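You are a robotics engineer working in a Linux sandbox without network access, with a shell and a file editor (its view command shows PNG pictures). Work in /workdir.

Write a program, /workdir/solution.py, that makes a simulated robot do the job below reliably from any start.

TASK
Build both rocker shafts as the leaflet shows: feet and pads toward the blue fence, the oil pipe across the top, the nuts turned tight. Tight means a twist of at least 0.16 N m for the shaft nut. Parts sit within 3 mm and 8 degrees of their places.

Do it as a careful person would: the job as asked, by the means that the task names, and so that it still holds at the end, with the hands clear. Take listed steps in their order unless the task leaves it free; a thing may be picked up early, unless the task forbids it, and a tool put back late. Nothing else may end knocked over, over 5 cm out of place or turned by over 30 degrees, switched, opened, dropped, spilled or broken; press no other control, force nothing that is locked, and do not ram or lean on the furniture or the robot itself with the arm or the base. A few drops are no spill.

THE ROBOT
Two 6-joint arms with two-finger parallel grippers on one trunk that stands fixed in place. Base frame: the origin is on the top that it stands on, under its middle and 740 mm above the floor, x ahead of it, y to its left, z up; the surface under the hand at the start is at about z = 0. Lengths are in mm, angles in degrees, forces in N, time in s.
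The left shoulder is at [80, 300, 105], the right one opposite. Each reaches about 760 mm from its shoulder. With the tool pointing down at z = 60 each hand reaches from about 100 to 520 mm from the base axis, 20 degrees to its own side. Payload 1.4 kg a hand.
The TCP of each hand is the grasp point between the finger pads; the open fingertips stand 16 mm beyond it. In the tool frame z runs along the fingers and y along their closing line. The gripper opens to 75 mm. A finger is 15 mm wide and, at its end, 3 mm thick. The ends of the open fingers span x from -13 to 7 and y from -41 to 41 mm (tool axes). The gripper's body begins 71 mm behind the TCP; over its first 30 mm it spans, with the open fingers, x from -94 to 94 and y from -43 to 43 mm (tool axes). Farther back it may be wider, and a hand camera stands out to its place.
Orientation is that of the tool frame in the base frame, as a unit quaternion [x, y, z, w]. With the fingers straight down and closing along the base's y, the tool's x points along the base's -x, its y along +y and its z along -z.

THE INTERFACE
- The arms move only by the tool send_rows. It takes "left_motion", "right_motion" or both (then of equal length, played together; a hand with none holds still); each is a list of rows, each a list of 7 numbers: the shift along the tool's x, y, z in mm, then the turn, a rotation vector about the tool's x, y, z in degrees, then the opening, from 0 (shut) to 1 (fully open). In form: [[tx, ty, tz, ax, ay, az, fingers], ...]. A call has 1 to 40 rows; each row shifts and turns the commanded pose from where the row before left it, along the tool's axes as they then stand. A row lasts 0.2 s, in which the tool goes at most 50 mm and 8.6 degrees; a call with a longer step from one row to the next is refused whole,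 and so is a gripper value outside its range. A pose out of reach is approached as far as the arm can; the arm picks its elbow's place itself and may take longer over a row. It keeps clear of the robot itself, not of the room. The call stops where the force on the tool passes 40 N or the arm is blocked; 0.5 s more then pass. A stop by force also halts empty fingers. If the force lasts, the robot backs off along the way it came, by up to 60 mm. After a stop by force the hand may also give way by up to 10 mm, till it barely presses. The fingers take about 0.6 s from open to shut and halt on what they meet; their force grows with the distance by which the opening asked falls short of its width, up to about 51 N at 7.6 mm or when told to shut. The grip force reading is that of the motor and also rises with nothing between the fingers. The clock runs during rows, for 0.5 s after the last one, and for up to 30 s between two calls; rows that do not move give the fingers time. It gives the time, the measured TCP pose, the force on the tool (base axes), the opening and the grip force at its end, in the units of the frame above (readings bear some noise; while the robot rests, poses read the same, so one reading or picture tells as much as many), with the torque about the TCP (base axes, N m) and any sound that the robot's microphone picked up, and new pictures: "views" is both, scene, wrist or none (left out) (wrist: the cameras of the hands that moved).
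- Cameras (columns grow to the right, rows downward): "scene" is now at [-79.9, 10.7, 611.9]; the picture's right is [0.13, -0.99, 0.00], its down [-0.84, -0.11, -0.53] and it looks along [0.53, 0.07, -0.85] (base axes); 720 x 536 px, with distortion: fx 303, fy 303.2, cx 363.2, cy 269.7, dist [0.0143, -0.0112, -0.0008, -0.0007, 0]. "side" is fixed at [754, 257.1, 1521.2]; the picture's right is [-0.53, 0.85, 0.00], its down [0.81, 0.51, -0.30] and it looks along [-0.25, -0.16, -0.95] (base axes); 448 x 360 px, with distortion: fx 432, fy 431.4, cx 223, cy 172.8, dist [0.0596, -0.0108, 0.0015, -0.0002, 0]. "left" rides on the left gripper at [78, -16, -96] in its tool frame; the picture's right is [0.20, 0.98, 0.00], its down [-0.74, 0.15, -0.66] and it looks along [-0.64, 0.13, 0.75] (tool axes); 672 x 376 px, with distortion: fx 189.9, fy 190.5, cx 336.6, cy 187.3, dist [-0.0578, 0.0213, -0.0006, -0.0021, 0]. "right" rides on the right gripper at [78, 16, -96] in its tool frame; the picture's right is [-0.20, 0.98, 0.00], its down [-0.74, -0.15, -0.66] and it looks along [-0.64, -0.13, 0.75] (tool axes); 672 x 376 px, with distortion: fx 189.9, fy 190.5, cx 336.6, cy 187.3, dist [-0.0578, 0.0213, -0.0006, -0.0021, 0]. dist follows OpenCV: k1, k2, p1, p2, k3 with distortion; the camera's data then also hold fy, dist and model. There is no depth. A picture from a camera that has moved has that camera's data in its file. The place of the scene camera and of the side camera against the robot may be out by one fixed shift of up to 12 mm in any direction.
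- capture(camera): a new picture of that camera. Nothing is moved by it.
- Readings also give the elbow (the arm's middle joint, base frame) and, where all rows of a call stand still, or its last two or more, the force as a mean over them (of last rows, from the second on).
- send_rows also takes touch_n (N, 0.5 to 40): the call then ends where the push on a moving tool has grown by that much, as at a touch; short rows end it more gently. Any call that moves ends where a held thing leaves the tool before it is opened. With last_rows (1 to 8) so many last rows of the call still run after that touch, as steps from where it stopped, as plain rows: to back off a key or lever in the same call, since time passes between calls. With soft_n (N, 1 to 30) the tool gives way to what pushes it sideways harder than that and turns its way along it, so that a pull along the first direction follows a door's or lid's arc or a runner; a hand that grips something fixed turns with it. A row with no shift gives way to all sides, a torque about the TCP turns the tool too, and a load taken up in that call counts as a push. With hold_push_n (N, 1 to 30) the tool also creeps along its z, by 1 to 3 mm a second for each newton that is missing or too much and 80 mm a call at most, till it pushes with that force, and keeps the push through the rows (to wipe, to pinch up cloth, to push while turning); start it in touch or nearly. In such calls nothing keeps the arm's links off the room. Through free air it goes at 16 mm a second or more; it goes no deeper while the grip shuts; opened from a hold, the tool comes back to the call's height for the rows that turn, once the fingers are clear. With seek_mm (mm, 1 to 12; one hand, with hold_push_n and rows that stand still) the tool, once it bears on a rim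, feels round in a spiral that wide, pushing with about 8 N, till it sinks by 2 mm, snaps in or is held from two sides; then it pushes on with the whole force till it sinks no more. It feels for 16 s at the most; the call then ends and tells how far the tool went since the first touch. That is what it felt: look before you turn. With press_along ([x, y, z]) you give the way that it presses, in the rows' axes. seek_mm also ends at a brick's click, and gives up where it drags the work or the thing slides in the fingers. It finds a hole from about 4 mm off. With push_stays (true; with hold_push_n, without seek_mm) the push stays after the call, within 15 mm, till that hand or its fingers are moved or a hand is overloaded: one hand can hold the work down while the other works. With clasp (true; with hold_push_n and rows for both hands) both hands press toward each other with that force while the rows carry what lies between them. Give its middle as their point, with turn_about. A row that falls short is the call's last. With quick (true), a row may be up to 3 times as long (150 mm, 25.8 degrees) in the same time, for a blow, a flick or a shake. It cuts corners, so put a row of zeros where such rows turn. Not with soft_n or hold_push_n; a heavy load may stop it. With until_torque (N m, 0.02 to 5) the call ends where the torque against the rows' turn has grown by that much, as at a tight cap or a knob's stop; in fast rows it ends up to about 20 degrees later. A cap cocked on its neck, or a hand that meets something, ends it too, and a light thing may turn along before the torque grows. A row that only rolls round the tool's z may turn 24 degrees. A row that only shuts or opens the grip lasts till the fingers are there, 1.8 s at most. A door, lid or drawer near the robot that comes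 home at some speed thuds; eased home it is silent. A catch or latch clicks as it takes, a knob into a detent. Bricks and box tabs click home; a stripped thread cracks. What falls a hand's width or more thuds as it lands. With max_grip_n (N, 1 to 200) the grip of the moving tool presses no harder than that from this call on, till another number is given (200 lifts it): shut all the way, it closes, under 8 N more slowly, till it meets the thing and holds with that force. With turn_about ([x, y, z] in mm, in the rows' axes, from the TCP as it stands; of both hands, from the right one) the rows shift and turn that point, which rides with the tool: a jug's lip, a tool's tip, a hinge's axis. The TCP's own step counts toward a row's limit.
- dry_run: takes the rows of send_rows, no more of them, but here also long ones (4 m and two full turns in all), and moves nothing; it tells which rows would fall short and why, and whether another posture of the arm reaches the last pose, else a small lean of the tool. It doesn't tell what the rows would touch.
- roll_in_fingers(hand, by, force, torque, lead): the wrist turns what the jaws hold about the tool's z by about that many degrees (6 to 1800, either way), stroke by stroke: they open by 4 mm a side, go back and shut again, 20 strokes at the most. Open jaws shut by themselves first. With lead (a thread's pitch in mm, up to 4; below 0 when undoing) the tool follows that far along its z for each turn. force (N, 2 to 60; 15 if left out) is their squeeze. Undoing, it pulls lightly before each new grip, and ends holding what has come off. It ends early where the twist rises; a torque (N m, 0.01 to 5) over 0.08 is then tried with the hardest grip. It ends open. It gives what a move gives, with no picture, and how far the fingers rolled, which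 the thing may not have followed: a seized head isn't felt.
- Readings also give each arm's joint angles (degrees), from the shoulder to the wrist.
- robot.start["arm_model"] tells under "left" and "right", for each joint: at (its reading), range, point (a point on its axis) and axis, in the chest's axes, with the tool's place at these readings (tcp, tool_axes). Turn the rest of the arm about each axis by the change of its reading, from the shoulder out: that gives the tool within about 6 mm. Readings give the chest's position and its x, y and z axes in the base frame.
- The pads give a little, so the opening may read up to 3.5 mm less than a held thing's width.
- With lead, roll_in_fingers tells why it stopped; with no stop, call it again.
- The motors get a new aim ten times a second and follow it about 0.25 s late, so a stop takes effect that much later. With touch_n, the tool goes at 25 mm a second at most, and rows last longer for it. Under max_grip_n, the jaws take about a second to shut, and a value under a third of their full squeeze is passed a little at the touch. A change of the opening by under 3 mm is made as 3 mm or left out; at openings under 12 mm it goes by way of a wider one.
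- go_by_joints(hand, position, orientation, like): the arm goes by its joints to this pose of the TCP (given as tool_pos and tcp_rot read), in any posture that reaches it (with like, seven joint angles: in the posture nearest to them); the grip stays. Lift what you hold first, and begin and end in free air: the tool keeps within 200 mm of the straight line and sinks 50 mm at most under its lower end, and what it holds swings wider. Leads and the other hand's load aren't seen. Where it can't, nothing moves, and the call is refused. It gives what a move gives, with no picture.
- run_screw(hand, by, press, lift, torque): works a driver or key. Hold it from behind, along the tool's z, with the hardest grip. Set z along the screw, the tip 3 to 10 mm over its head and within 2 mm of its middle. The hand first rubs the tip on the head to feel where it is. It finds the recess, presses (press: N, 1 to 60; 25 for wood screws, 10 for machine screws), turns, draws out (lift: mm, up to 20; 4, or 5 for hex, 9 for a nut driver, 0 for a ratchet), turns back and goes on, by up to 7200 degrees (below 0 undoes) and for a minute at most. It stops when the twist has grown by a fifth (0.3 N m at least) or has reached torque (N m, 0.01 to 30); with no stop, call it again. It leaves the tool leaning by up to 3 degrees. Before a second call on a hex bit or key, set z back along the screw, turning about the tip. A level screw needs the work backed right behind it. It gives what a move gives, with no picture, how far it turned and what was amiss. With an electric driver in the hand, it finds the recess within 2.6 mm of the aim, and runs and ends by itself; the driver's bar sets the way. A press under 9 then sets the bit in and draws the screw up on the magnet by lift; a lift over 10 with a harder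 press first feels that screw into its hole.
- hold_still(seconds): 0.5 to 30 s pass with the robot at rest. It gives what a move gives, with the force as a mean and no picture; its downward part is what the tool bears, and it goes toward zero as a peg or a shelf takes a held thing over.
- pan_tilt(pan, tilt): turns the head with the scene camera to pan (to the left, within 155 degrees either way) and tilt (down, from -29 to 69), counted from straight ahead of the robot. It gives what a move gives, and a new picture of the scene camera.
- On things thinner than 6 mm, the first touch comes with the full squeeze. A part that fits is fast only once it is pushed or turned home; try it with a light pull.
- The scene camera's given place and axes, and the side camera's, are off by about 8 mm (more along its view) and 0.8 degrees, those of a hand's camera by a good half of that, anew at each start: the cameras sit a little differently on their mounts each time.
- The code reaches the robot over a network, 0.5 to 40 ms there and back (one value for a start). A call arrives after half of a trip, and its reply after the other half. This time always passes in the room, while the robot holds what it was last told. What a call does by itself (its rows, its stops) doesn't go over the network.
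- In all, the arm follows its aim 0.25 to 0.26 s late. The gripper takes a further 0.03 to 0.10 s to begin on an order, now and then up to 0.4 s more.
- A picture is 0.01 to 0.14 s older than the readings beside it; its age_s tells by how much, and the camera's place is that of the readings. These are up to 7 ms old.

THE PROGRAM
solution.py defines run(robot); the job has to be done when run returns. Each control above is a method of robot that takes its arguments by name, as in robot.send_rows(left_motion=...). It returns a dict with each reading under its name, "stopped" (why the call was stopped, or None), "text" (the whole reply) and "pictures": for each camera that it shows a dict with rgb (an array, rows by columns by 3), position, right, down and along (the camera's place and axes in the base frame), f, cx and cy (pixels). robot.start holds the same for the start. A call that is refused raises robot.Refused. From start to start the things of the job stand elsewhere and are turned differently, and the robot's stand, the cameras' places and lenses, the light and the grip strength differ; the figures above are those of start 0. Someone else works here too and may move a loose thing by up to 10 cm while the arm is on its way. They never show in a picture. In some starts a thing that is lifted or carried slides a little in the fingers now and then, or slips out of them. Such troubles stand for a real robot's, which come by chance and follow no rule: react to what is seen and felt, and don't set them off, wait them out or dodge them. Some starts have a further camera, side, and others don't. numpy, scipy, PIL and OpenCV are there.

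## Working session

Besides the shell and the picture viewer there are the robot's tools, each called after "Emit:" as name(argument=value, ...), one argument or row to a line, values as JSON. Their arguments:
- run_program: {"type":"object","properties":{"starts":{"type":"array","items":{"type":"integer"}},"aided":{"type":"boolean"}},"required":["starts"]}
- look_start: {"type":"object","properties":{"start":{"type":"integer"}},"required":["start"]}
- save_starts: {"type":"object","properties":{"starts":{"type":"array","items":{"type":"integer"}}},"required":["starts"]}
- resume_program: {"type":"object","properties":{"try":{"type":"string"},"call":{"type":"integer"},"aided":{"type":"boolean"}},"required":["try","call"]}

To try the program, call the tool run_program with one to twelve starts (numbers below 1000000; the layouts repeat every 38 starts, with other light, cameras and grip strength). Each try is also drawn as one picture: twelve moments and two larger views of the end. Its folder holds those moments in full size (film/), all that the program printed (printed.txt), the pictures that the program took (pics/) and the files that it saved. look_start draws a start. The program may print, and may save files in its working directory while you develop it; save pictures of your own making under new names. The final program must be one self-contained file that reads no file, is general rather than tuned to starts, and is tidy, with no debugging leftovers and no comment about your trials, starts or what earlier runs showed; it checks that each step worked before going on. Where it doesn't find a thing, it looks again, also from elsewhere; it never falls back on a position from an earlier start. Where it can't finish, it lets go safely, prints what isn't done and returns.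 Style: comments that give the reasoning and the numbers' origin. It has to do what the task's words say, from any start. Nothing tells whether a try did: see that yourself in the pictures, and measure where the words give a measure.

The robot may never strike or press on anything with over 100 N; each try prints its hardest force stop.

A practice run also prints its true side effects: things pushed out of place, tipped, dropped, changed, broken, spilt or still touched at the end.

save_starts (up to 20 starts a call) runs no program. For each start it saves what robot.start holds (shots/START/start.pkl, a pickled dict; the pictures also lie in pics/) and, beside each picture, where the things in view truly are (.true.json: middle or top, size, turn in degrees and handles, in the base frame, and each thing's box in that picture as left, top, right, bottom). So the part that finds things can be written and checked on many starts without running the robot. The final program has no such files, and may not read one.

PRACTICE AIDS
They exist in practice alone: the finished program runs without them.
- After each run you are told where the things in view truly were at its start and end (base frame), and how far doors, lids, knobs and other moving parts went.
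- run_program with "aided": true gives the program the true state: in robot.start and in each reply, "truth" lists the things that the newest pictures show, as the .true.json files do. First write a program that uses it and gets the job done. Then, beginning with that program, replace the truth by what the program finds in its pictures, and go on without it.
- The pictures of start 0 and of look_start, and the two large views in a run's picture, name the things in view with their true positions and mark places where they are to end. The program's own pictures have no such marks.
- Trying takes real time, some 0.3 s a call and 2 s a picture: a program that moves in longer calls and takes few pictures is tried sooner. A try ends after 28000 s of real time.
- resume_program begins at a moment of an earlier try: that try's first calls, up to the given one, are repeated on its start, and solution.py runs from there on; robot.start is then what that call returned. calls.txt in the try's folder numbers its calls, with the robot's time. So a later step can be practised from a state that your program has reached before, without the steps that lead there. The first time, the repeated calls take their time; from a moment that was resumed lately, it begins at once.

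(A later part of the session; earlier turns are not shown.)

```bash
cd /workdir/src; cat g_plan.py
```

```text
# ----------------------------------------------------------------------------
# Choosing holds. A part stays level, so one hold has to do both where it lies and where it goes.
# ----------------------------------------------------------------------------
HOVER = 45.0        # the hand looks at a part from this far over its hold
OVER_STUD = STUD_TOP + 14
SPARE = 20.0        # the fingers open this much wider than the part to take it
LET_GO = 7.0        # and this much to let it go next to the fence
NUT_SPARE = 12.0    # and this much to swing round a nut's corners
DRAG = 60.0         # how far a part is dragged at a time
PASSING_GAP = 42.0  # the opening with which they pass either side of a hub


def above(tools, height):
    """These poses, raised in the plane between the fingers, so that they pass the part."""
    way = (0, 0, 1) - tools[..., 2, 1:2] * tools[..., :3, 1]
    return shifted(tools, height * way / way[..., 2:])


def hover(tools, height=HOVER):
    """Over these poses, and a little toward the hand, so that a far reach grows no farther."""
    return shifted(above(tools, height), -height / 3 * tools[..., :3, 2] * (1, 1, 0))


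def comfort(chain, room, tools, gap):
    """A mark for each of the tool's poses: -inf where it is out of reach or too near something."""
    q = chain.solve(tools)
    marks = np.minimum(leeway(q), 14) / 2
    good = marks > 1
    marks[~good] = -np.inf
    if good.any():
        bulk = room.bulk(chain, q[good])
        tips = room.tips(chain, tools[good], finger_balls(gap[good] if np.ndim(gap) else gap), bench=False)
        marks[good] += np.where((bulk > 5) & (tips > 1.5),
                                np.minimum(bulk, 25) / 2.5 + np.minimum(tips, 8), -np.inf)
        marks[good] -= room.dislike(chain, tools[good])
    return marks


def visit_marks(chain, room, tools, gap):
    """How well the hand comes down to these poses."""
    marks = comfort(chain, room, tools, gap)
    good = np.isfinite(marks)
    marks[good] = np.minimum(marks[good], comfort(chain, room, hover(tools[good]), gap[good] if np.ndim(gap) else gap))
    return marks


def bench_marks(chain, room, kind, frames, wanted=None):
    """marks[frame, turn, hold]: how well the hand takes the part there, or sets it down."""
    frames = frames[:, None] @ flat(0, 0, 0, kind.turns)
    marks = np.full(frames.shape[:2] + (len(kind.holds),), -np.inf)
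    for k in np.flatnonzero(np.isfinite(wanted)) if wanted is not None else range(len(kind.holds)):
        hold = kind.holds[k]
        low = visit_marks(chain, room, hold.at(frames.reshape(-1, 4, 4)), hold.width + SPARE)
        marks[..., k] = low.reshape(frames.shape[:2]) - hold.awkward
    return marks


def shaft_marks(chain, room, kind, seat):
    """marks[turn, hold] for putting a part on its seat, and how far over it the hand must let go.

    The fence and the shaft's top keep the gripper from the lower seats; the part slides the rest.
    """
    heights = np.r_[np.arange(OVER_STUD - seat[2, 3], 0, -4.0), 0]
    marks = np.full((len(kind.turns), len(kind.holds)), -np.inf)
    drops = np.zeros(marks.shape)
    for (i, yaw), (k, hold) in product(enumerate(kind.turns), enumerate(kind.holds)):
        tools = seat @ flat(0, 0, heights, yaw) @ hold.tool
        reach = leeway(chain.solve(tools)).min() if hold.pitch >= 20 else 0
        if reach < 3:
            continue
        clear = np.isfinite(comfort(chain, room, tools, hold.width + LET_GO))
        last = np.argmin(np.r_[clear, False]) - 1
        # The part must be well on the shaft by then; the pipe and the nuts go all the way.
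        if last >= 0 and heights[last] <= max(0, SHOULDER_Z - 25 - seat[2, 3]):
            drops[i, k] = heights[last]
            # A steep hand sees the part and the stud from above, not edge on.
            marks[i, k] = (min(reach, 12) - 0.25 * heights[last] - 0.3 * hold.pitch
                           - room.dislike(chain, tools[0]))
    return marks, drops


def stand_off(tools):
    """These poses, drawn back level from the shaft."""
    return shifted(tools, -35 * turn(2, heading_of(tools))[..., 0])


def squaring(seat):
    """Ways to push a rocker true: the poses in which both fingertips touch its front, either side of
    the hub, those to start from, and the opening."""
    back = np.c_[FINGER_BACK, 0 * FINGER_Z, FINGER_Z]
    tools = []
    for rot in attitude(90, np.arange(25, 60, 5.0)):
        # The tips reach 9 mm down the rocker's side, which stands 8.7 mm before the shaft.
        edge = back @ rot.T
        reach = np.interp(edge[0, 2] + np.array([0, 9]), edge[:, 2], edge[:, 1]).max()
        tools.append(seat @ pose(rot, (0, -8.7 - reach, 5 - edge[0, 2])))
    return np.array(tools), shifted(np.array(tools), -12 * seat[:3, 1]), PASSING_GAP


def pressing(seat, kind, along):
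    """The same to press a part down, with the fingertips astride the shaft, along mm beyond its axis."""
    heading, pitch = (grid.ravel() for grid in np.meshgrid(np.arange(30, 151, 15.0), np.arange(25, 60, 5.0)))
    rots = attitude(heading, pitch)
    tools = seat @ pose(rots, (0, 0, kind.height) + along * turn(2, heading)[..., 0]
                        - rots @ (FINGER_FACE, 0, FINGER_Z[0]))
    # From as high as it can hang, but not from where the tips could land on the shaft's shoulder.
    rise = np.clip(SHOULDER_Z - 3 - seat[2, 3] - kind.height, 14, 50)
    return tools, shifted(tools, (0, 0, rise)), 2 * SHAFT_RADIUS + 3.4


def best_of(marks):
    """The highest mark and its indices."""
    return (marks.max(), *np.unravel_index(marks.argmax(), marks.shape))


def widest_swing(chain, room, seat):
    """The hold on a nut that can turn it farthest in one stroke: its mark, the hold and the headings."""
    headings = np.arange(-60, 241, 5.0)
    best = (-np.inf, None, None)
    for hold in NUT.holds[1:]:
        marks = np.min([comfort(chain, room, seat @ flat(0, 0, z, headings) @ hold.tool, hold.width + NUT_SPARE)
                        for z in (0, 12, OVER_STUD - seat[2, 3])], 0)
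        for count in (23, 21, 13, 11):      # strokes of 110, 100, 60 or 50 degrees
            spans = np.lib.stride_tricks.sliding_window_view(marks, count).min(1)
            mark = spans.max() + 0.6 * count - 0.2 * hold.pitch
            if mark > best[0]:
                best = (mark, hold, headings[[spans.argmax() + count - 1, spans.argmax()]])
    return best


PADS = np.array([(x, side * 0.01, z, 0) for side in (-1, 1) for x in (3, -3) for z in (14.5, 9)])


class Pinches:
    """Rough holds on a part as it lies, drawn at random. They only have to shift it on the bench, so
    the hand may lean any way and come skewed: the closing fingers turn the part square.

    tools are the tool's poses in the part's frame before the fingers close, held those after it.
    """

    def __init__(self, part, count=40000):
        kind, draw = part.kind, np.random.default_rng(0)
        x, y, z, heading, roll, width = kind.pinches[draw.integers(len(kind.pinches), size=count)].T
        lines = flat(0, 0, 0, draw.choice(kind.turns, count)) @ flat(x, y, z, heading) @ pose(turn(0, roll))
        skews = draw.normal(size=(count, 3)) * (15, 0, 35) * draw.random((count, 1))
        square = lines @ nudge(np.c_[0 * skews, skews]) @ inv(lines)
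        tools = part.frame @ square @ lines @ pose(at=(0, 0, 0), rot=turn(1, draw.uniform(0, 360, count)) @ turn(
            2, draw.choice((0, 180), count))) @ pose(at=(0, 0, -10))
        down = tools[:, 2, 2] < -0.5
        tools, square, skews, width, off = tools[down], square[down], skews[down], width[down], np.hypot(x, y)[down]
        gaps = np.minimum(width + draw.choice((12, 20, 36), len(width)), FULL_GAP)
        ground = max(0, lowest(part.frame, kind.balls)) + draw.uniform(0.5, 3, len(width))
        tools = inv(part.frame) @ above(tools, np.maximum(0, ground - finger_height(tools, gaps))[:, None])
        # How deep the pads of the shallower finger would be in the part, 4 mm on from the touch.
        bite = -kind.gaps(carried(tools, finger_balls(width - 8, PADS))).reshape(-1, 2, 4).min(2).max(1)
        k = np.flatnonzero(bite > 1.4)[:5000]
        clear = np.min([kind.gaps(carried(tools[k], finger_balls(gaps[k], balls))).min(1)
                        for balls in np.array_split(FINGERS, 8)], 0)
        marks = (np.minimum(clear - 6, 0) + 2 * np.minimum(bite[k] - 3.5, 0) - np.abs(skews[k]) @ (0.15, 0, 0.12)
                 - off[k] / 20)
        k, self.marks = k[clear > 2], marks[clear > 2]
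        self.tools, self.held, self.gaps = tools[k], inv(square[k]) @ tools[k], gaps[k]


def finger_height(tools, gaps):
    return lowest(tools, FINGERS) - gaps / 2 * np.abs(tools[:, 2, 1])


def best_shift(chain, room, part, pinches, spots, onward):
    """The best way to bring a part to one of the spots, whose marks are onward: its mark, the pinch's
    number and the part's pose as it is let go.

    A part that has tipped over is put down as nearly upright as the hand can, and falls the rest.
    """
    draw = np.random.default_rng(0)
    taken = pinches.marks + visit_marks(chain, room, part.frame @ pinches.tools, pinches.gaps)
    if not np.isfinite(taken).any() or not len(spots):
        return -np.inf, None, None
    k = draw.choice(np.flatnonzero(np.isfinite(taken)), 30000)
    tilts = draw.uniform(0, lean_of(part.frame), len(k))
    axes = turn(2, draw.uniform(0, 360, len(k)))[..., 0]
    rests = nudge(np.c_[0 * axes, axes * tilts[:, None]])
    rests[:, 2, 3] -= lowest(rests, part.kind.balls)
    drops = np.maximum(0, 0.5 - finger_height(rests @ pinches.held[k], pinches.gaps[k]))
    rests[:, 2, 3] += drops
    tools, costs = rests @ pinches.held[k], 0.3 * tilts + 0.5 * drops
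    fit = (lowest(tools, body_balls(chain.hand)) > 7) & (tools[:, 2, 2] < -0.25) & (np.abs(tools[:, 2, 1]) < 0.85)
    n = draw.choice(np.argsort(np.where(fit, costs - taken[k], np.inf))[:np.clip(fit.sum(), 1, 1000)], 8000)
    j = draw.integers(len(spots), size=len(n))
    goals = spots[j] @ flat(0, 0, 0, draw.choice(part.kind.turns, len(n))) @ rests[n]
    stages = np.array([taken[k[n]], visit_marks(chain, room, goals @ pinches.held[k[n]], pinches.gaps[k[n]]),
                       onward[j]])
    mark, best = best_of(stages.min(0) + 0.1 * stages.sum(0) - costs[n])
    return mark, k[n[best]], goals[best]


def ease(room, points):
    """A mark for places on the bench: with room round them, and neither near an arm nor far from both."""
    gaps = room.gaps(np.c_[points[:, :2], 0 * points[:, :2]], bench=False)
    reach = np.min([norm(points - base, axis=1) for base in BASE.values()], 0)
    return np.minimum(gaps, 100) / 20 - np.abs(reach - 330) / 30


def best_drag(chain, room, part, count=20000):
    """The best way to drag a part that can't be gripped where it lies, with the shut fingertips on its
    top: its mark, the tool's pose in the part's frame, and the way that it goes."""
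    kind, draw = part.kind, np.random.default_rng(0)
    balls, ways = carried(part.frame, kind.balls), DRAG * turn(2, np.arange(0, 360, 15.0))[..., 0]
    swept = room.gaps(carried(pose(at=np.linspace(0, 1, 6)[:, None, None] * ways), balls), bench=False).min(2)
    way = ways[np.argmax(ease(room, balls[:, :3].mean(0) + ways) + np.minimum(swept.min(0), 4))]
    # Rolled on its side, with the camera out of the way, the hand can lie flatter and reaches farther.
    rots = attitude(draw.uniform(0, 360, count), draw.uniform(0, 65, count)) @ turn(2, draw.uniform(0, 360, count))
    touch = draw.choice(balls[balls[:, 2] > balls[:, 2].mean()], count)
    tips = FINGERS[:4, :3] @ np.swapaxes(rots, 1, 2)
    tools = pose(rots, touch[:, :3] + (0, 0, 1) * (touch[:, 3:] + 3) - tips[np.arange(count), tips[..., 2].argmin(1)])
    marks = visit_marks(chain, room, tools, 0)
    k = np.flatnonzero(np.isfinite(marks))[:2000]
    k = k[kind.gaps(carried(inv(part.frame) @ tools[k], FINGERS)).min(1) > 0]
    if not len(k):
        return -np.inf, None, None
    # Pressed near its edge, a part may tip or slip out.
    mark, best = best_of(np.minimum(marks[k], comfort(chain, room, shifted(tools[k], way), 0))
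                         - norm(touch[k, :2] - balls[:, :2].mean(0), axis=1) / 5)
    return mark, inv(part.frame) @ tools[k[best]], way
```

```bash
cd /workdir/src; cat h_find.py
```

```text
# ----------------------------------------------------------------------------
# Finding the loose parts. The bench is green, and so are the parts' sides, which mirror it; but
# their top faces are grey, black or brass, so these stand out in red against green.
# ----------------------------------------------------------------------------
FOUND = 0.5     # the share of a shape's edges that a picture shows where the thing is there
CLOSE_SEARCH = ((1.5, 1000, 1.0),)
CLOSE_WIDTHS = (1.5, 1.2, 0.9, 0.7, 0.6, 0.6)
LIKELY = 0.8    # the trust that the head camera's pictures give to true parts, and seldom to anything else
EXAMINED = 2.0  # the trust in a part for which all the ways in which it could lie have been tried
CELL = 2.0      # mm; the bench is searched in a view from straight above, with cells of this size
MAP_STEP = 10.0
BOX_TOP = 105.0     # the boxes on the bench are about 80 mm high
BENCH = np.stack(np.meshgrid(np.arange(-250, 951, MAP_STEP), np.arange(-1100, 1101, MAP_STEP), [0.0]), -1)[:, :, 0]
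WORK_AREA = 650.0   # parts are sought within an arm's length of the fixture


class Part:
    """trust tells how well it was seen; from 1 on there is little doubt of its kind and pose."""

    def __init__(self, kind, frame, trust=0.0):
        self.kind, self.frame, self.trust = kind, frame, trust

    def outline(self):
        """Its discs: x, y and radius."""
        return np.array(self.kind.blocks(self.frame))[:, [0, 1, 6]]

    def overlaps(self, other):
        a, b = self.outline()[:, None], other.outline()
        return (norm(a[..., :2] - b[:, :2], axis=2) < a[..., 2] + b[:, 2] - 5).any()


def templates(kind):
    """For each yaw: weights that add up the top face and take off a band round it.

    The band counts more than the face, so that the edge of a large grey thing scores nothing.
    """
    reach = np.ceil(((norm(kind.discs[:, :2], axis=1) + kind.discs[:, 2]).max() + 6) / CELL) * CELL
    steps = np.arange(-reach, reach + 0.1, CELL)
    grid = np.stack(np.meshgrid(steps, steps, [kind.height - 3.0]), -1).reshape(-1, 3)
    out = {}
    for yaw in np.arange(0, kind.period or 1, 4 if kind is PIPE else 10):
        points = grid @ turn(2, yaw)
        outside = np.min([(points @ planes[:, :3].T - planes[:, 3])[:, :-2].max(1)
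                          for planes in kind.shape.solids], 0)
        face = (outside < -0.3) & (np.min([norm(points[:, :2] - (x, 0), axis=1) - r
                                           for x, r in kind.bores], 0) > 0.3)
        band = (outside > 1.2) & (outside < 5.5)
        out[yaw] = (face / face.sum() - 1.25 * band / band.sum()).reshape(len(steps), -1).astype(np.float32)
    return out


TEMPLATES = {kind: templates(kind) for kind in KINDS}


def against_bench(view):
    """A picture's brightness and redness over those of the bench."""
    green = (view.tones[..., 1] < -0.2) & (view.tones[..., 2] < 0.05) & (view.mask == 0)
    level = np.median(view.tones[green], 0) if green.any() else np.zeros(3)
    return view.tones - level.astype(np.float32)


def pixel_size(eye, focal, points):
    """How many mm a pixel covers on level faces at these points, the slant taken in."""
    far = norm(points - eye, axis=-1)
    return far / focal * np.sqrt(far / np.maximum(eye[..., 2] - points[..., 2], 1))


def colour_doubt(part, view, tones, shown=True):
    """By how much the colours speak against a part. The bounds are those of some 700 sightings."""
    kind = part.kind
    pixels = view.project(place(part.frame, kind.face))
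    shown = view.shows(pixels) & shown
    if shown.sum() < 4:
        return 0.25
    bright, _, blue = np.median(sample(tones, pixels[shown]), 0)
    doubt = 4 * max(0, blue + 0.1 if kind in (WASHER, PIPE) else -0.02 - blue)       # brass or steel
    low, high = {PEDESTAL: (-0.1, 1), INLET: (-0.2, 1), EXHAUST: (-2, -0.3), SLEEVE: (-2, 0),
                 NUT: (-0.4, 1)}.get(kind, (-2, 1))
    if kind is WASHER and part.trust < EXAMINED and part.frame[2, 3] < SEAT_Z:    # the blue of the rack shows through it
        hole = view.project(place(part.frame, np.c_[circle(0, 0, 4), np.full(16, 2)]))
        doubt += 0.3 * ((np.median(sample(tones, hole)[:, 2]) > 0.03) != (part.frame[2, 3] > RACK_Z / 2))
    return doubt + 0.7 * max(0, low - bright, bright - high)


def judge(view, tones, kind, frame, contrast):
    """Fit a part's edges from about this pose, and tell how far it can be trusted."""
    camera = inv(view.frame) @ frame
    fit = Fit(view, kind.shape, lambda x: camera @ flat(x[..., 0], x[..., 1], 0, x[..., 2]),
              [2.5, 2.5, 6 if kind.period else 1e-3]).refine((1.5, 1.0, 0.7, 0.6))
    part = Part(kind, frame @ flat(*fit.x[:2], 0, fit.x[2]))
    # What is seen with its surroundings cut off may be a piece of something larger.
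    around = np.vstack([np.c_[circle(x, y, radius + 6, 8), np.full(8, top)] for x, y, radius, top in kind.discs])
    whole = view.shows(view.project(place(part.frame, around))).mean()
    blur = pixel_size(view.frame[:3, 3], view.focal[0], frame[:3, 3])
    match = fit.support + 0.5 * contrast - colour_doubt(part, view, tones) - (1 - whole)
    part.features = (match, contrast, fit.support, colour_doubt(part, view, tones), whole, blur)
    if fit.support > FOUND and match > 0.7:
        # Coarse pictures flatter a fit, and a small ring also fits the hub of a large part.
        part.trust = (match + 0.3 - 0.2 * max(blur, 1.2) + 0.08 * (len(kind.discs) > 1)
                      + 0.25 * (kind is PIPE))
    return part


def find_parts(view, coarsest):
    """The parts that a picture shows at a pixel size up to coarsest."""
    tones = against_bench(view)
    grey, brass = (np.clip((tones[..., 1] - low) / span, 0, 1) for low, span in ((0.08, 0.26), (0.2, 0.35)))
    eye = view.frame[:3, 3]
    near = BENCH[view.shows(view.project(BENCH)) & (pixel_size(eye, view.focal[0], BENCH) < coarsest)]
    if not len(near):
        return []
    xs, ys = (np.arange(near[:, k].min() - 60, near[:, k].max() + 60, CELL) for k in (0, 1))
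    found = []
    for kind, z in [(kind, 0) for kind in KINDS] + [(WASHER, RACK_Z)]:
        grid = np.stack(np.meshgrid(xs, ys, [z + kind.height - 1.0]), -1)[:, :, 0]
        pixels = view.project(grid)
        shown = view.shows(pixels)
        above = np.where(shown, sample(brass if kind in (WASHER, PIPE) else grey, pixels), 0.2)
        scores = np.array([cv2.filter2D(above.astype(np.float32), -1, t) for t in TEMPLATES[kind].values()])
        best = scores.max(0) * (shown & (pixel_size(eye, view.focal[0], grid) < coarsest))
        peaks = np.argwhere((best > 0.27) & (best == cv2.dilate(best, np.ones((9, 9)))))
        for i, j in sorted(map(tuple, peaks), key=lambda at: -best[at])[:24]:
            frame = flat(xs[j], ys[i], z, list(TEMPLATES[kind])[scores[:, i, j].argmax()])
            if colour_doubt(Part(kind, frame), view, tones) < 0.45:
                # Seen from afar, a rocker's two ends look much alike.
                found += [judge(view, tones, kind, frame @ flat(0, 0, 0, yaw), best[i, j])
                          for yaw in {INLET: (0, 180), EXHAUST: (0, 180), NUT: (0, 30)}.get(kind, (0,))]
    return without_doubles([part for part in found if part.trust > 0])


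def fit_loosely(view, kind, frame, spread, blockers=()):
    """A fit that shifts a part and turns it about its centre, in the base's axes."""
    centre = pose(at=place(frame, kind.centre[None])[0])
    before, after = inv(view.frame) @ centre, inv(centre) @ frame
    return Fit(view, kind.shape, lambda x: before @ nudge(x) @ after, spread,
               [(shape, inv(frame) @ at) for shape, at in blockers])


def fit_twice(views, kind, frame, blockers, propped=False):
    """Fit a part to two views: the evidence, the lesser support and the pose. A propped part
    lies on something or leans against it."""
    covariance, fits = np.diag(np.square([2.0, 2, 2, 10, 10, 5] if propped else [2, 2, 0.5, 0.7, 0.7, 5])), []
    ray = frame[:3, 3] - views[0].frame[:3, 3]
    covariance[:3, :3] += propped * np.outer(ray, ray) * 0.06 ** 2
    for view in (*views, views[0]):
        fit = fit_loosely(view, kind, frame, covariance, blockers)
        if len(fits) < 2:
            fit.search(((2, 1000, 1.0), (1.2, 500, 0.4)))
        fits.append(fit.refine(CLOSE_WIDTHS))
        # The arm's place is known to about 0.7 mm and 0.3 degrees in each view.
        frame, covariance = view.frame @ fit.frame_of(fit.x), fit.covariance() + np.diag([0.5] * 3 + [0.1] * 3)
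    return sum(fit.evidence() for fit in fits[1:]), min(fit.support for fit in fits[1:]), frame


def guesses(view, kind, spot):
    """The likeliest poses of a part that rests in any way near the spot."""
    spread = 12 + kind.radius / 5
    fits = [fit_loosely(view, kind, flat(*spot, yaw) @ rest, [spread, spread, 0.3, 0.3, 0.3, 8])
            .search(((3, int(8 * spread ** 2), 1.0), (1.5, 500, 0.3))).refine(CLOSE_WIDTHS[:3])
            for rest in kind.rests for yaw in range(0, 360, 15)]
    kept = []
    for fit in sorted(fits, key=Fit.evidence, reverse=True):
        frame = view.frame @ fit.frame_of(fit.x)
        # Poses count as different where some of one's inner points lie outside the other.
        if all((kind.gaps(carried(inv(other) @ frame, kind.balls)) + kind.balls[:, 3]).max() > 0 for other in kept):
            kept.append(frame)
    return kept[:8]


def find_fallen(views, kind, spots, work):
    """From two close views: the evidence for a part that lies in any way at one of the spots, and
    that part or None."""
    best, blockers, tones = (8.0, None), work.blockers(), [against_bench(view) for view in views]
    inner = np.vstack([kind.balls[:, :3], kind.centre]) @ np.eye(3, 4)      # these can't be inside the fixture
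    for spot, order in product(spots, (views, views[::-1])):
        for guess, propped in product(guesses(order[0], kind, spot), (False, True)):
            evidence, support, frame = fit_twice(order, kind, guess, blockers, propped)
            low = lowest(frame, kind.balls)
            if lean_of(frame) < 4:
                frame = flat(*frame[:2, 3], frame[2, 3] * (low > 4), yaw_of(frame))
            part = Part(kind, frame, EXAMINED)
            # A looser fit always meets more edges, so it has to be plainly better.
            evidence -= propped * (0.15 * abs(evidence) + 2)
            if (evidence > best[0] and support > 0.45 and -3 < low < SEAT_Z
                    and block_gaps(work.blocks(), carried(frame, inner)).min() > -2
                    and min(colour_doubt(part, *seen) for seen in zip(views, tones)) < 0.35):
                best, part.features = (evidence, part), (support, propped, min(colour_doubt(part, *seen) for seen in zip(views, tones)))
    return best


def without_doubles(parts):
    kept = []
    for part in sorted(parts, key=lambda part: -part.trust):
        if not any(part.overlaps(other) for other in kept):
            kept.append(part)
    return kept


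class Bench:
    """The loose parts, and maps of the bench: what is bare, what stands on it, where something odd
    lies that is no known part, and (unseen) the chance that the pictures would have missed a part."""

    def __init__(self, fixture):
        self.parts = []
        self.unseen = np.ones(BENCH.shape[:2], np.float32)
        self.bare, self.taken, self.card, self.odd = np.zeros((4,) + self.unseen.shape, bool)
        self.behind = place(inv(fixture), BENCH)[..., 1] > PLATE[3] + 30
        self.middle = fixture[:3, 3]
        self.to_large = self.to_tall = np.full(self.unseen.shape, 999, np.float32)

    def count(self, kind, trust=LIKELY):
        return sum(part.kind is kind and part.trust >= trust for part in self.parts)

    def take_in(self, view, coarsest):
        """Bring the parts and the maps up to date with a picture in which all else is masked."""
        eye = view.frame[:3, 3]
        found = [part for part in find_parts(view, coarsest) if self.has_room(part.frame[:3, 3])]
        note("  found", *["%s(%d,%d)%.2f" % (p.kind.name[:3], *p.frame[:2, 3], p.trust) for p in found], parts=(view, found))
        for part in self.parts:     # what should show and doesn't, loses trust
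            points = place(part.frame, part.kind.balls[:, :3])
            if (lean_of(part.frame) < 1 and view.shows(view.project(points)).all()
                    and pixel_size(eye, view.focal[0], points).max() < 0.8 * coarsest
                    and not any(new.kind is part.kind and new.overlaps(part) for new in found)):
                part.trust -= 0.35
        self.parts = without_doubles(found + [part for part in self.parts if part.trust > 0.3])
        blur = pixel_size(eye, view.focal[0], BENCH)
        pixels = view.project(BENCH + (0, 0, 10))
        shown = view.shows(pixels) & (blur < coarsest)
        inside = cv2.erode(shown.astype(np.uint8), np.ones((5, 5))) > 0
        self.unseen *= np.where(inside, np.clip(0.1 * blur ** 1.5, 0.1, 0.8), 1)
        _, red, blue = np.moveaxis(sample(cv2.blur(against_bench(view), (3, 3)), pixels), -1, 0)
        rest = view.without([b for part in self.parts + found if part.trust >= 1 for b in part.kind.blocks(part.frame)])
        self.odd = np.where(shown, (red > 0.22) & rest.shows(pixels), self.odd)

    def stray(self, blocks, near, reach, radius):
        """The middle of an odd patch of about this radius within reach of near, or None. The blocks
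        are accounted for."""
        cells = BENCH[self.odd & self.has_room(BENCH) & (self.to_large > 30) & (BENCH[..., 0] > 20)
                      & (norm(BENCH - near, axis=2) < reach)]
        cells = cells[block_gaps(blocks, np.c_[cells, 0 * cells[:, 0]]) > 0]
        if not len(cells):
            return None
        close = norm(cells[:, None] - cells, axis=2) < radius + 10
        spot = cells[np.argmax(np.minimum(close.sum(1), 4) / (150 + norm(cells - near, axis=1)))]
        for _ in range(4):
            spot = cells[norm(cells - spot, axis=1) < radius + 10].mean(0)
        return spot

    def map_things(self, view):
        """Note from a head camera picture what is bare and where large things stand (the leaflet,
        boxes, the back rail). With no depth, all that they hide counts as theirs."""
        pixels = view.project(BENCH)
        _, red, blue = np.moveaxis(sample(cv2.blur(against_bench(view), (3, 3)), pixels), -1, 0)
        shown = view.shows(pixels)
        self.bare |= shown & (red < 0.15) & (np.abs(blue) < 0.12)
        self.taken |= shown & (red > 0.24)
        self.card |= shown & (red > 0.6) & (blue < -0.12)

        def wider_than(cells, count):
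            return cv2.morphologyEx(cells.astype(np.uint8), cv2.MORPH_OPEN, np.ones((count, count)))

        large = wider_than(self.taken & ~self.bare & self.behind, 5)
        # What the arms hide between two large things counts as large, too.
        large = wider_than(1 - wider_than(1 - large, 21) > self.bare, 5)
        # The cardboard boxes are low; the widening takes in their labels.
        tall = wider_than(large > cv2.dilate(wider_than(self.card, 3), np.ones((9, 9))), 5)
        self.to_large, self.to_tall = (MAP_STEP * (cv2.distanceTransform(1 - cells, cv2.DIST_L2, 5) - 0.5)
                                       for cells in (large, tall))

    def look_up(self, chart, points):
        return sample(chart, (points[..., :2] - BENCH[0, 0, :2]) / MAP_STEP)

    def has_room(self, points):
        return (self.look_up(self.to_large, points) > 0) & (norm(points - self.middle, axis=-1) < WORK_AREA)

    def big(self, balls):
        """How far these balls keep from the large things."""
        return np.minimum(np.maximum(self.look_up(self.to_large, balls), balls[..., 2] - BOX_TOP),
                          self.look_up(self.to_tall, balls)) - balls[..., 3]

    def is_bare(self, balls):
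        bare = cv2.medianBlur(self.bare.astype(np.uint8), 3)
        return MAP_STEP * self.look_up(cv2.distanceTransform(bare, cv2.DIST_L2, 5), balls) > balls[..., 3] + 10


def lookouts(arm, room, points, sizes, weights, blockers, clearance=28):
    """Clear postures from which the arm's camera shows these balls, and how well it shows each.

    The arm's present posture is the first of them.
    """
    draw = np.random.default_rng(int(arm.q.sum() * 100) % 1000)
    count = 20000
    around = points[draw.choice(len(points), count, p=weights / weights.sum())]
    q = arm.chain.solve(pose(attitude(draw.uniform(-180, 180, count), draw.uniform(0, 50, count)),
                             around + draw.uniform((-220, -220, 20), (220, 220, 230), (count, 3))))
    ahead = np.abs(q[:, 0] * SIDE[arm.hand] - 8) < 96       # neither behind the mast nor behind the robot
    q = np.vstack([arm.q, q[ahead & (leeway(q) > 5)][:3000]])
    cameras = arm.chain.tool(q) @ arm.mount
    seen = place(inv(cameras), points)
    margin = sample(cv2.distanceTransform(1 - arm.sample_view.mask, cv2.DIST_L2, 3), arm.sample_view.pixels(seen))
    focal = arm.sample_view.focal[0]
    blur = pixel_size(cameras[:, None, :3, 3], focal, points)
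    # Near the picture's rim things are drawn larger, by their depth rather than their distance.
    quality = (seen[..., 2] > 70) * (margin * seen[..., 2] > sizes * focal) * np.clip(2.4 - blur, 0, 1.5)
    best = np.argsort(-(quality @ weights)[1:])[:500] + 1
    best = np.r_[0, best[room.clearance(arm.chain, q[best], finger_balls(FULL_GAP)) > clearance][:120]]
    for k in best:
        shown = quality[k] > 0
        quality[k, shown] *= in_sight(cameras[k, :3, 3], points[shown], blockers)
    return q[best], quality[best]
```

```bash
cd /workdir/src; cat i_moves.py
```

```text
# ----------------------------------------------------------------------------
# What a hand does with a part.
# ----------------------------------------------------------------------------
TIGHT = 0.16        # N m, as asked; twice that is applied, since the reading is a rough one
THREAD_PITCH = 1.75     # an M12 thread: the nut is 19 mm across its flats
NUT_HOME = 5.0      # a nut that stops higher than this over the pipe is merely stuck

# The bores have only half a millimetre of play, less than the arm can aim. So a part comes down
# tilted and a little off, is swept across till its low rim catches the shaft, which centres it,
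# and is then righted. Columns: height over the shaft's rim, shift toward the hand, tilt (near
# side low), shift to the left, roll (left side low), swing about the shaft.
ROUND_ENTRY = [(3, 2.5, 7, 0, 0, 0), (-5, 2.5, 7, 0, 0, 0), (-7, -4, 7, 0, 0, 0), (-14, -2, 0, 0, 0, 0),
               (-20, 0, 0, 0, 0, 0)]
ENTRIES = {
    # The foot passes the fence by under a millimetre, so this sweep runs along the fence.
    PEDESTAL: [(6, 3, -1, 0, 0, 0), (-4, 3, -1, 0, 0, 0), (-6, 0, -1, 2, 4, 0), (-7, -2, 0, 2, 5, 0),
               (-8, -2, 0, -4, 5, 0), (-14, -1, 0, -2, 0, 0), (-20, 0, 0, 0, 0, 0)],
    # The near eye goes on first, then the far one is swung across its stud.
    PIPE: [(3, 2, 4, 0, 0, 0), (-4, 2, 4, 0, 0, 0), (-5, -3, 4, 0, 0, 0), (-8, -1, 3, 0, 3, 1.2),
           (-11, 0, 0.5, 0, 3, 1.2), (-12, 0, 0, 0, 3, -1.2), (-15, 0, 0, 0, 0, -0.5), (-19, 0, 0, 0, 0, 0)],
    NUT: [(3, 2, 8, 0, 0, 0), (-4, 2, 8, 0, 0, 0), (-5, -3, 8, 0, 0, 0), (-8, -1.5, 0, 0, 0, 0),
          (-10, 0, 0, 0, 0, 0)]}


class Hand(Arm):
    """An arm with its load: kind is the part that it holds, hold the tool's pose in that part's frame."""

    def __init__(self, robot, hand):
        super().__init__(robot, hand)
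        self.kind, self.hold, self.width = None, None, 0.0
        self.source = None      # where the load lay

    @property
    def part(self):
        return self.tool @ inv(self.hold)

    def load_balls(self):
        return None if self.kind is None else carried(inv(self.hold), self.kind.balls)

    def grips(self):
        """The pads give a little, so the opening reads up to 3.5 mm under the part's width."""
        return self.width - 5 < self.gap < self.width + 3.5

    def see_load(self, view, spread, blockers=()):
        """Correct the hold by a picture. The pads leave the part free along and about the heading's
        level and upright axes only, and a loose fit would lock on the wrong rim; hence the spreads."""
        middle = flat(0, 0, self.kind.middle, heading_of(self.hold))

        def fit_from(sunk, tilt, spread):
            camera = inv(self.hold @ self.mount) @ middle @ nudge((0, 0, -sunk, 0, tilt, 0))
            return Fit(view, self.kind.shape, lambda x: camera @ nudge(x) @ inv(middle),
                       np.multiply(spread, [1, 0.3, 1.5, 0.3, 1.5, 2]), blockers)

        fit = fit_from(0, 0, spread).search(((1.5, 1000, 0.8),)).refine(CLOSE_WIDTHS)
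        # It may have slid in the fingers; that has to be plain to be believed.
        loose = max((fit_from(sunk, tilt, 1.5).refine(CLOSE_WIDTHS[:3]) for sunk in (-2.5, 0, 2.5, 5, 8)
                     for tilt in (-20, -10, 0, 10, 20)), key=Fit.evidence).refine(CLOSE_WIDTHS[2:])
        note("  load", fit.x, fit.support, fit.evidence(), "slid", six(inv(fit.frame_of(fit.x) @ middle) @ loose.frame_of(loose.x) @ middle), loose.support, loose.evidence(), fit=fit)
        if loose.evidence() > 1.2 * fit.evidence() + 1.5:
            fit = loose
        if fit.support < 0.45:
            raise Trouble("the %s doesn't sit in the fingers as it should" % self.kind.name)
        self.hold = inv(self.mount @ fit.frame_of(fit.x))

    def reach_for(self, part, tool_at, gap, room):
        """Bring the open fingers round a loose part, to tool_at(its pose); gives that pose. The part
        is looked at twice on the way, as it may have been moved."""
        kind, frame = part.kind, part.frame
        upright = lean_of(frame) < 1
        self.travel(self.chain.solve(hover(tool_at(frame))), room)
        self.grip(gap)
        for near in (False, True):
            view = self.look()
            spread, turned = (1.5, 2) if near else (6, 12 if kind is NUT else 6)
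            fit = self.sight(view, kind.shape, frame, (spread, spread, turned if kind.period or not upright else 1e-3),
                             search=CLOSE_SEARCH if near else ((3, 3000, 1.2), (1.5, 1500, 0.4)))
            # From near by, the top is seen too flat to tell its colour.
            doubt = upright and not near and colour_doubt(
                Part(kind, view.frame @ fit.frame_of(fit.x), part.trust), view, against_bench(view))
            note("  see", kind.name, fit.x, fit.support, "colour", doubt, fit=fit)
            if fit.support < (FOUND if upright else 0.4) or doubt > 0.35:
                raise Trouble("the %s isn't where it was" % kind.name)
            frame = self.learn(fit)
            target = tool_at(frame)
            if not near:
                self.glide(hover(target, 24), hover(target, 2))
            if self.tool[2, 3] > target[2, 3] + (7 if near else 16):
                raise Trouble("the fingers met something beside the %s" % kind.name)
            self.settle(target, 1.5 if self.tool[2, 3] > target[2, 3] - 1 else 1.0)
        note("  grasp off", six(inv(target) @ self.tool))
        return frame

    def pick_up(self, kind, hold, width=None):
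        """Shut the fingers and lift; with no width, any that they meet will do."""
        self.grip(0)
        note("  gap", self.gap)
        self.hold, self.width = hold, width or max(self.gap + 1, 8)
        if not self.grips():
            raise Trouble("the fingers missed the %s" % kind.name)
        self.kind, self.source = kind, self.part
        self.glide(shifted(self.tool, (0, 0, 12)), hover(self.tool))

    def take(self, part, turn_by, hold, room):
        frame = self.reach_for(Part(part.kind, part.frame @ flat(0, 0, 0, turn_by), part.trust), hold.at,
                               min(FULL_GAP, hold.width + SPARE), room)
        # The closing fingers push the part to the middle between them.
        grasp = inv(frame) @ self.tool
        self.pick_up(part.kind, grasp @ pose(at=(0, (inv(grasp) @ hold.middle)[1], 0)), hold.width)
        self.see_load(self.look(), 1.5)

    def shift(self, part, pinches, k, goal, room):
        """Move a part on the bench by a rough hold; gives the pose in which it should lie then."""
        self.reach_for(part, lambda frame: frame @ pinches.tools[k], pinches.gaps[k], room)
        self.pick_up(part.kind, pinches.held[k])
        return self.set_down(goal, room, pinches.gaps[k] - self.width)

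    def drag(self, part, tool, way, room):
        """Drag a part over the bench with the shut fingertips; gives the pose in which it should lie then."""
        frame = self.reach_for(part, lambda frame: frame @ tool, 0, room)
        # The arm is soft: aiming 20 mm too low makes a push of a few newtons.
        pressed = shifted(self.tool, (0, 0, -20))
        self.glide(pressed, shifted(pressed, way), stride=5)
        note("  dragged", self.tool[:3, 3] - pressed[:3, 3], self.force)
        self.rest_command()
        self.glide(hover(self.tool))
        return shifted(frame, 0.8 * way)

    def let_go(self, spare):
        """The arm is eased first: opened under load, it would spring on against the work."""
        self.rest_command()
        self.kind = None
        self.grip(min(FULL_GAP, self.width + spare))

    def set_down(self, frame, room, spare=SPARE):
        """Put the load down; gives its pose as it is let go."""
        target = frame @ self.hold
        self.travel(self.chain.solve(hover(target)), room, self.load_balls())
        self.glide(hover(target, 24), shifted(target, (0, 0, 7)))
        if frame is self.source:    # that may be on the rack, whose ridges are only 10 mm wide
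            self.settle(shifted(target, (0, 0, 5)), 1.0)
        self.glide(shifted(target, (0, 0, -3)), stride=5)
        lies = self.part
        note("  set down", six(inv(frame) @ lies))
        if lies[2, 3] > frame[2, 3] + 12 and frame is not self.source:
            raise Trouble("something is in the way on the bench")
        self.let_go(spare)
        self.glide(hover(self.tool), stride=12)
        return lies

    def aim(self, work):
        """One picture gives the load's place in the hand and the hand's place at the fixture."""
        view = self.look()
        self.see_load(view, 1, work.blockers(self.part))
        work.sight(self, view)

    def thread(self, work, seat, drop, room):
        """Put the load on its shaft or stud, lower it to drop over its seat and let it go."""
        kind = self.kind
        on_stud = kind in (PIPE, NUT)
        rim = STUD_TOP if on_stud else SHOULDER_Z
        heading = heading_of(inv(work.fixture) @ seat @ self.hold)
        x = (inv(work.fixture) @ seat)[0, 3]
        if kind is PIPE:
            heading = 180 * round(heading / 180)
            x = SHAFT_X[heading != 0]
        axis = work.fixture @ flat(x, 0, 0, 90 if kind is PEDESTAL else heading)
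        level = shifted(seat, (0, 0, -seat[2, 3]))

        def at(z, back=0, tilt=0, side=0, roll=0, swing=0):
            return (axis @ pose(turn(2, swing) @ turn(1, -tilt) @ turn(0, -roll), (-back, side, z))
                    @ inv(axis) @ level @ self.hold)

        def height():
            return self.part[2, 3]

        self.travel(self.chain.solve(at(OVER_STUD, 0, 3)), room, self.load_balls())
        self.aim(work)
        self.settle(at(STUD_TOP + 8, 0, 3), 1.5)
        ready = (STUD_TOP + 5, 1.5, 3) if on_stud else (SHOULDER_Z + 12, 1.5, 2)
        if not on_stud:
            self.glide(at(STUD_TOP - 6, 0, 2), at(*ready), stride=6)
            if height() > STUD_TOP - 6:
                raise Trouble("the %s didn't go over the stud" % kind.name)
        entry = np.array(ENTRIES.get(kind, ROUND_ENTRY), float) + (rim, 0, 0, 0, 0, 0)
        # Should it miss, the next tries go a little to either side.
        for back, side in ((0, 0), (0, 0), (0, 1.5), (0, -1.5), (1.5, 0), (-1.5, 0)):
            self.aim(work)
            self.settle(at(*ready, side), 1.0)
            self.glide(*[at(*step) for step in entry + (0, back, 0, side, 0, 0)], stride=4)
            note("  entry", six(inv(level) @ self.part), self.force)
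            if height() < rim - (4 if kind is NUT else 9):
                break
            self.glide(at(rim + 4), at(*ready), stride=6)
        else:
            raise Trouble("the %s doesn't go on" % kind.name)
        last = seat[2, 3] + drop
        if kind is not NUT:
            for z in np.linspace(height(), last, int(max(0, height() - last) / 30) + 2)[1:]:
                self.glide(at(z))
                note("  down", z, six(inv(level) @ self.part), self.force)
                if height() > z + 8:
                    break       # the hand holds it against the shaft; let go, it slides freely
        self.let_go(LET_GO)
        self.glide(above(at(last), OVER_STUD - last), stride=14)

    def push(self, work, tool, start, gap, airspace):
        """Push a part on its shaft with the fingertips, from the pose start to a little beyond tool."""
        way = tool[:3, 3] - start[:3, 3]
        self.grip(PASSING_GAP)
        self.travel(self.chain.solve(stand_off(start)), airspace)
        work.sight(self, self.look())
        self.glide(start)
        self.settle(start, 1.2)
        self.grip(gap)
        self.glide(shifted(tool, 4 * way / norm(way)), stride=4)
        note("  push", 180 - lean_of(tool), six(inv(tool) @ self.tool), self.force)
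        self.glide(start, stand_off(start))

    def see_nut(self, work, frame, spread):
        """The pose of a nut on its stud, from about this one; spread is that of its height."""
        off = work.measure(self, Part(NUT, frame), spread, 0.35)    # the fingers hide much of it
        if off is None:
            raise Trouble("the nut isn't on its stud")
        return frame @ flat(0, 0, *off[2:])

    def tighten(self, work, seat, hold, headings, room):
        """Run a nut down in strokes and turn it tight. Gives the twist.

        The wrist can't point straight down at this height, so the whole hand swings round the stud.
        """
        start, end = headings
        self.width, friction = hold.width, 0.15

        def at(z, heading):
            return seat @ flat(0, 0, z - seat[2, 3], heading) @ hold.tool

        def heading():
            return wrap(heading_of(inv(seat) @ self.tool) - 90) + 90

        def swing(z, to, **options):
            return self.glide(*[at(z, h) for h in np.linspace(
                heading(), to, int(abs(to - heading()) / 10) + 2)[1:]], **options)

        def close_on(z, to):
            swing(z, to, stride=45)
            self.settle(at(z, to), 2, 2)
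            self.grip(0)
            if not self.grips():
                raise Trouble("the fingers missed the nut")

        self.grip(hold.width + NUT_SPARE)
        self.travel(self.chain.solve(at(OVER_STUD, start)), room)
        nut = self.see_nut(work, shifted(seat, (0, 0, 8)), 5)
        self.glide(at(nut[2, 3], start))
        for stroke in range(70):
            # A free nut is turned square by the closing fingers, so any heading will do for it.
            close_on(nut[2, 3], start)
            met = swing(nut[2, 3] - 1.5, end, stride=45, until_torque=0.22)
            note("  stroke", stroke, heading(), self.torque, met, self.gap)
            friction = friction if met else self.torque[2]
            self.let_go(NUT_SPARE)
            nut = shifted(nut, (0, 0, -THREAD_PITCH * (start - heading()) / 360))
            if met or stroke % 4 == 0:
                nut = self.see_nut(work, nut, 2)
            if not met or nut[2, 3] > seat[2, 3] + NUT_HOME:
                continue
            # That stop lets the arm spring back, which may loosen the nut. So the last bit is done
            # slowly, from a fresh grip on the flats, and the arm is only eased after it.
            close_on(nut[2, 3], start + 10 - (start + 10 - yaw_of(inv(seat) @ nut)) % 60)
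            for by in (2, 3.5, 5, 6.5, 8, 10, 12):
                swing(nut[2, 3], max(heading() - by, end - 10), stride=6)
                twist = self.torque[2] - friction
                note("  tight", by, heading(), self.torque, self.gap)
                if twist > 2 * TIGHT:
                    break
            self.let_go(NUT_SPARE)
            if twist > 2 * TIGHT:
                self.glide(at(OVER_STUD, heading()), stride=12)
                return twist
        raise Trouble("the nut doesn't come home")
```

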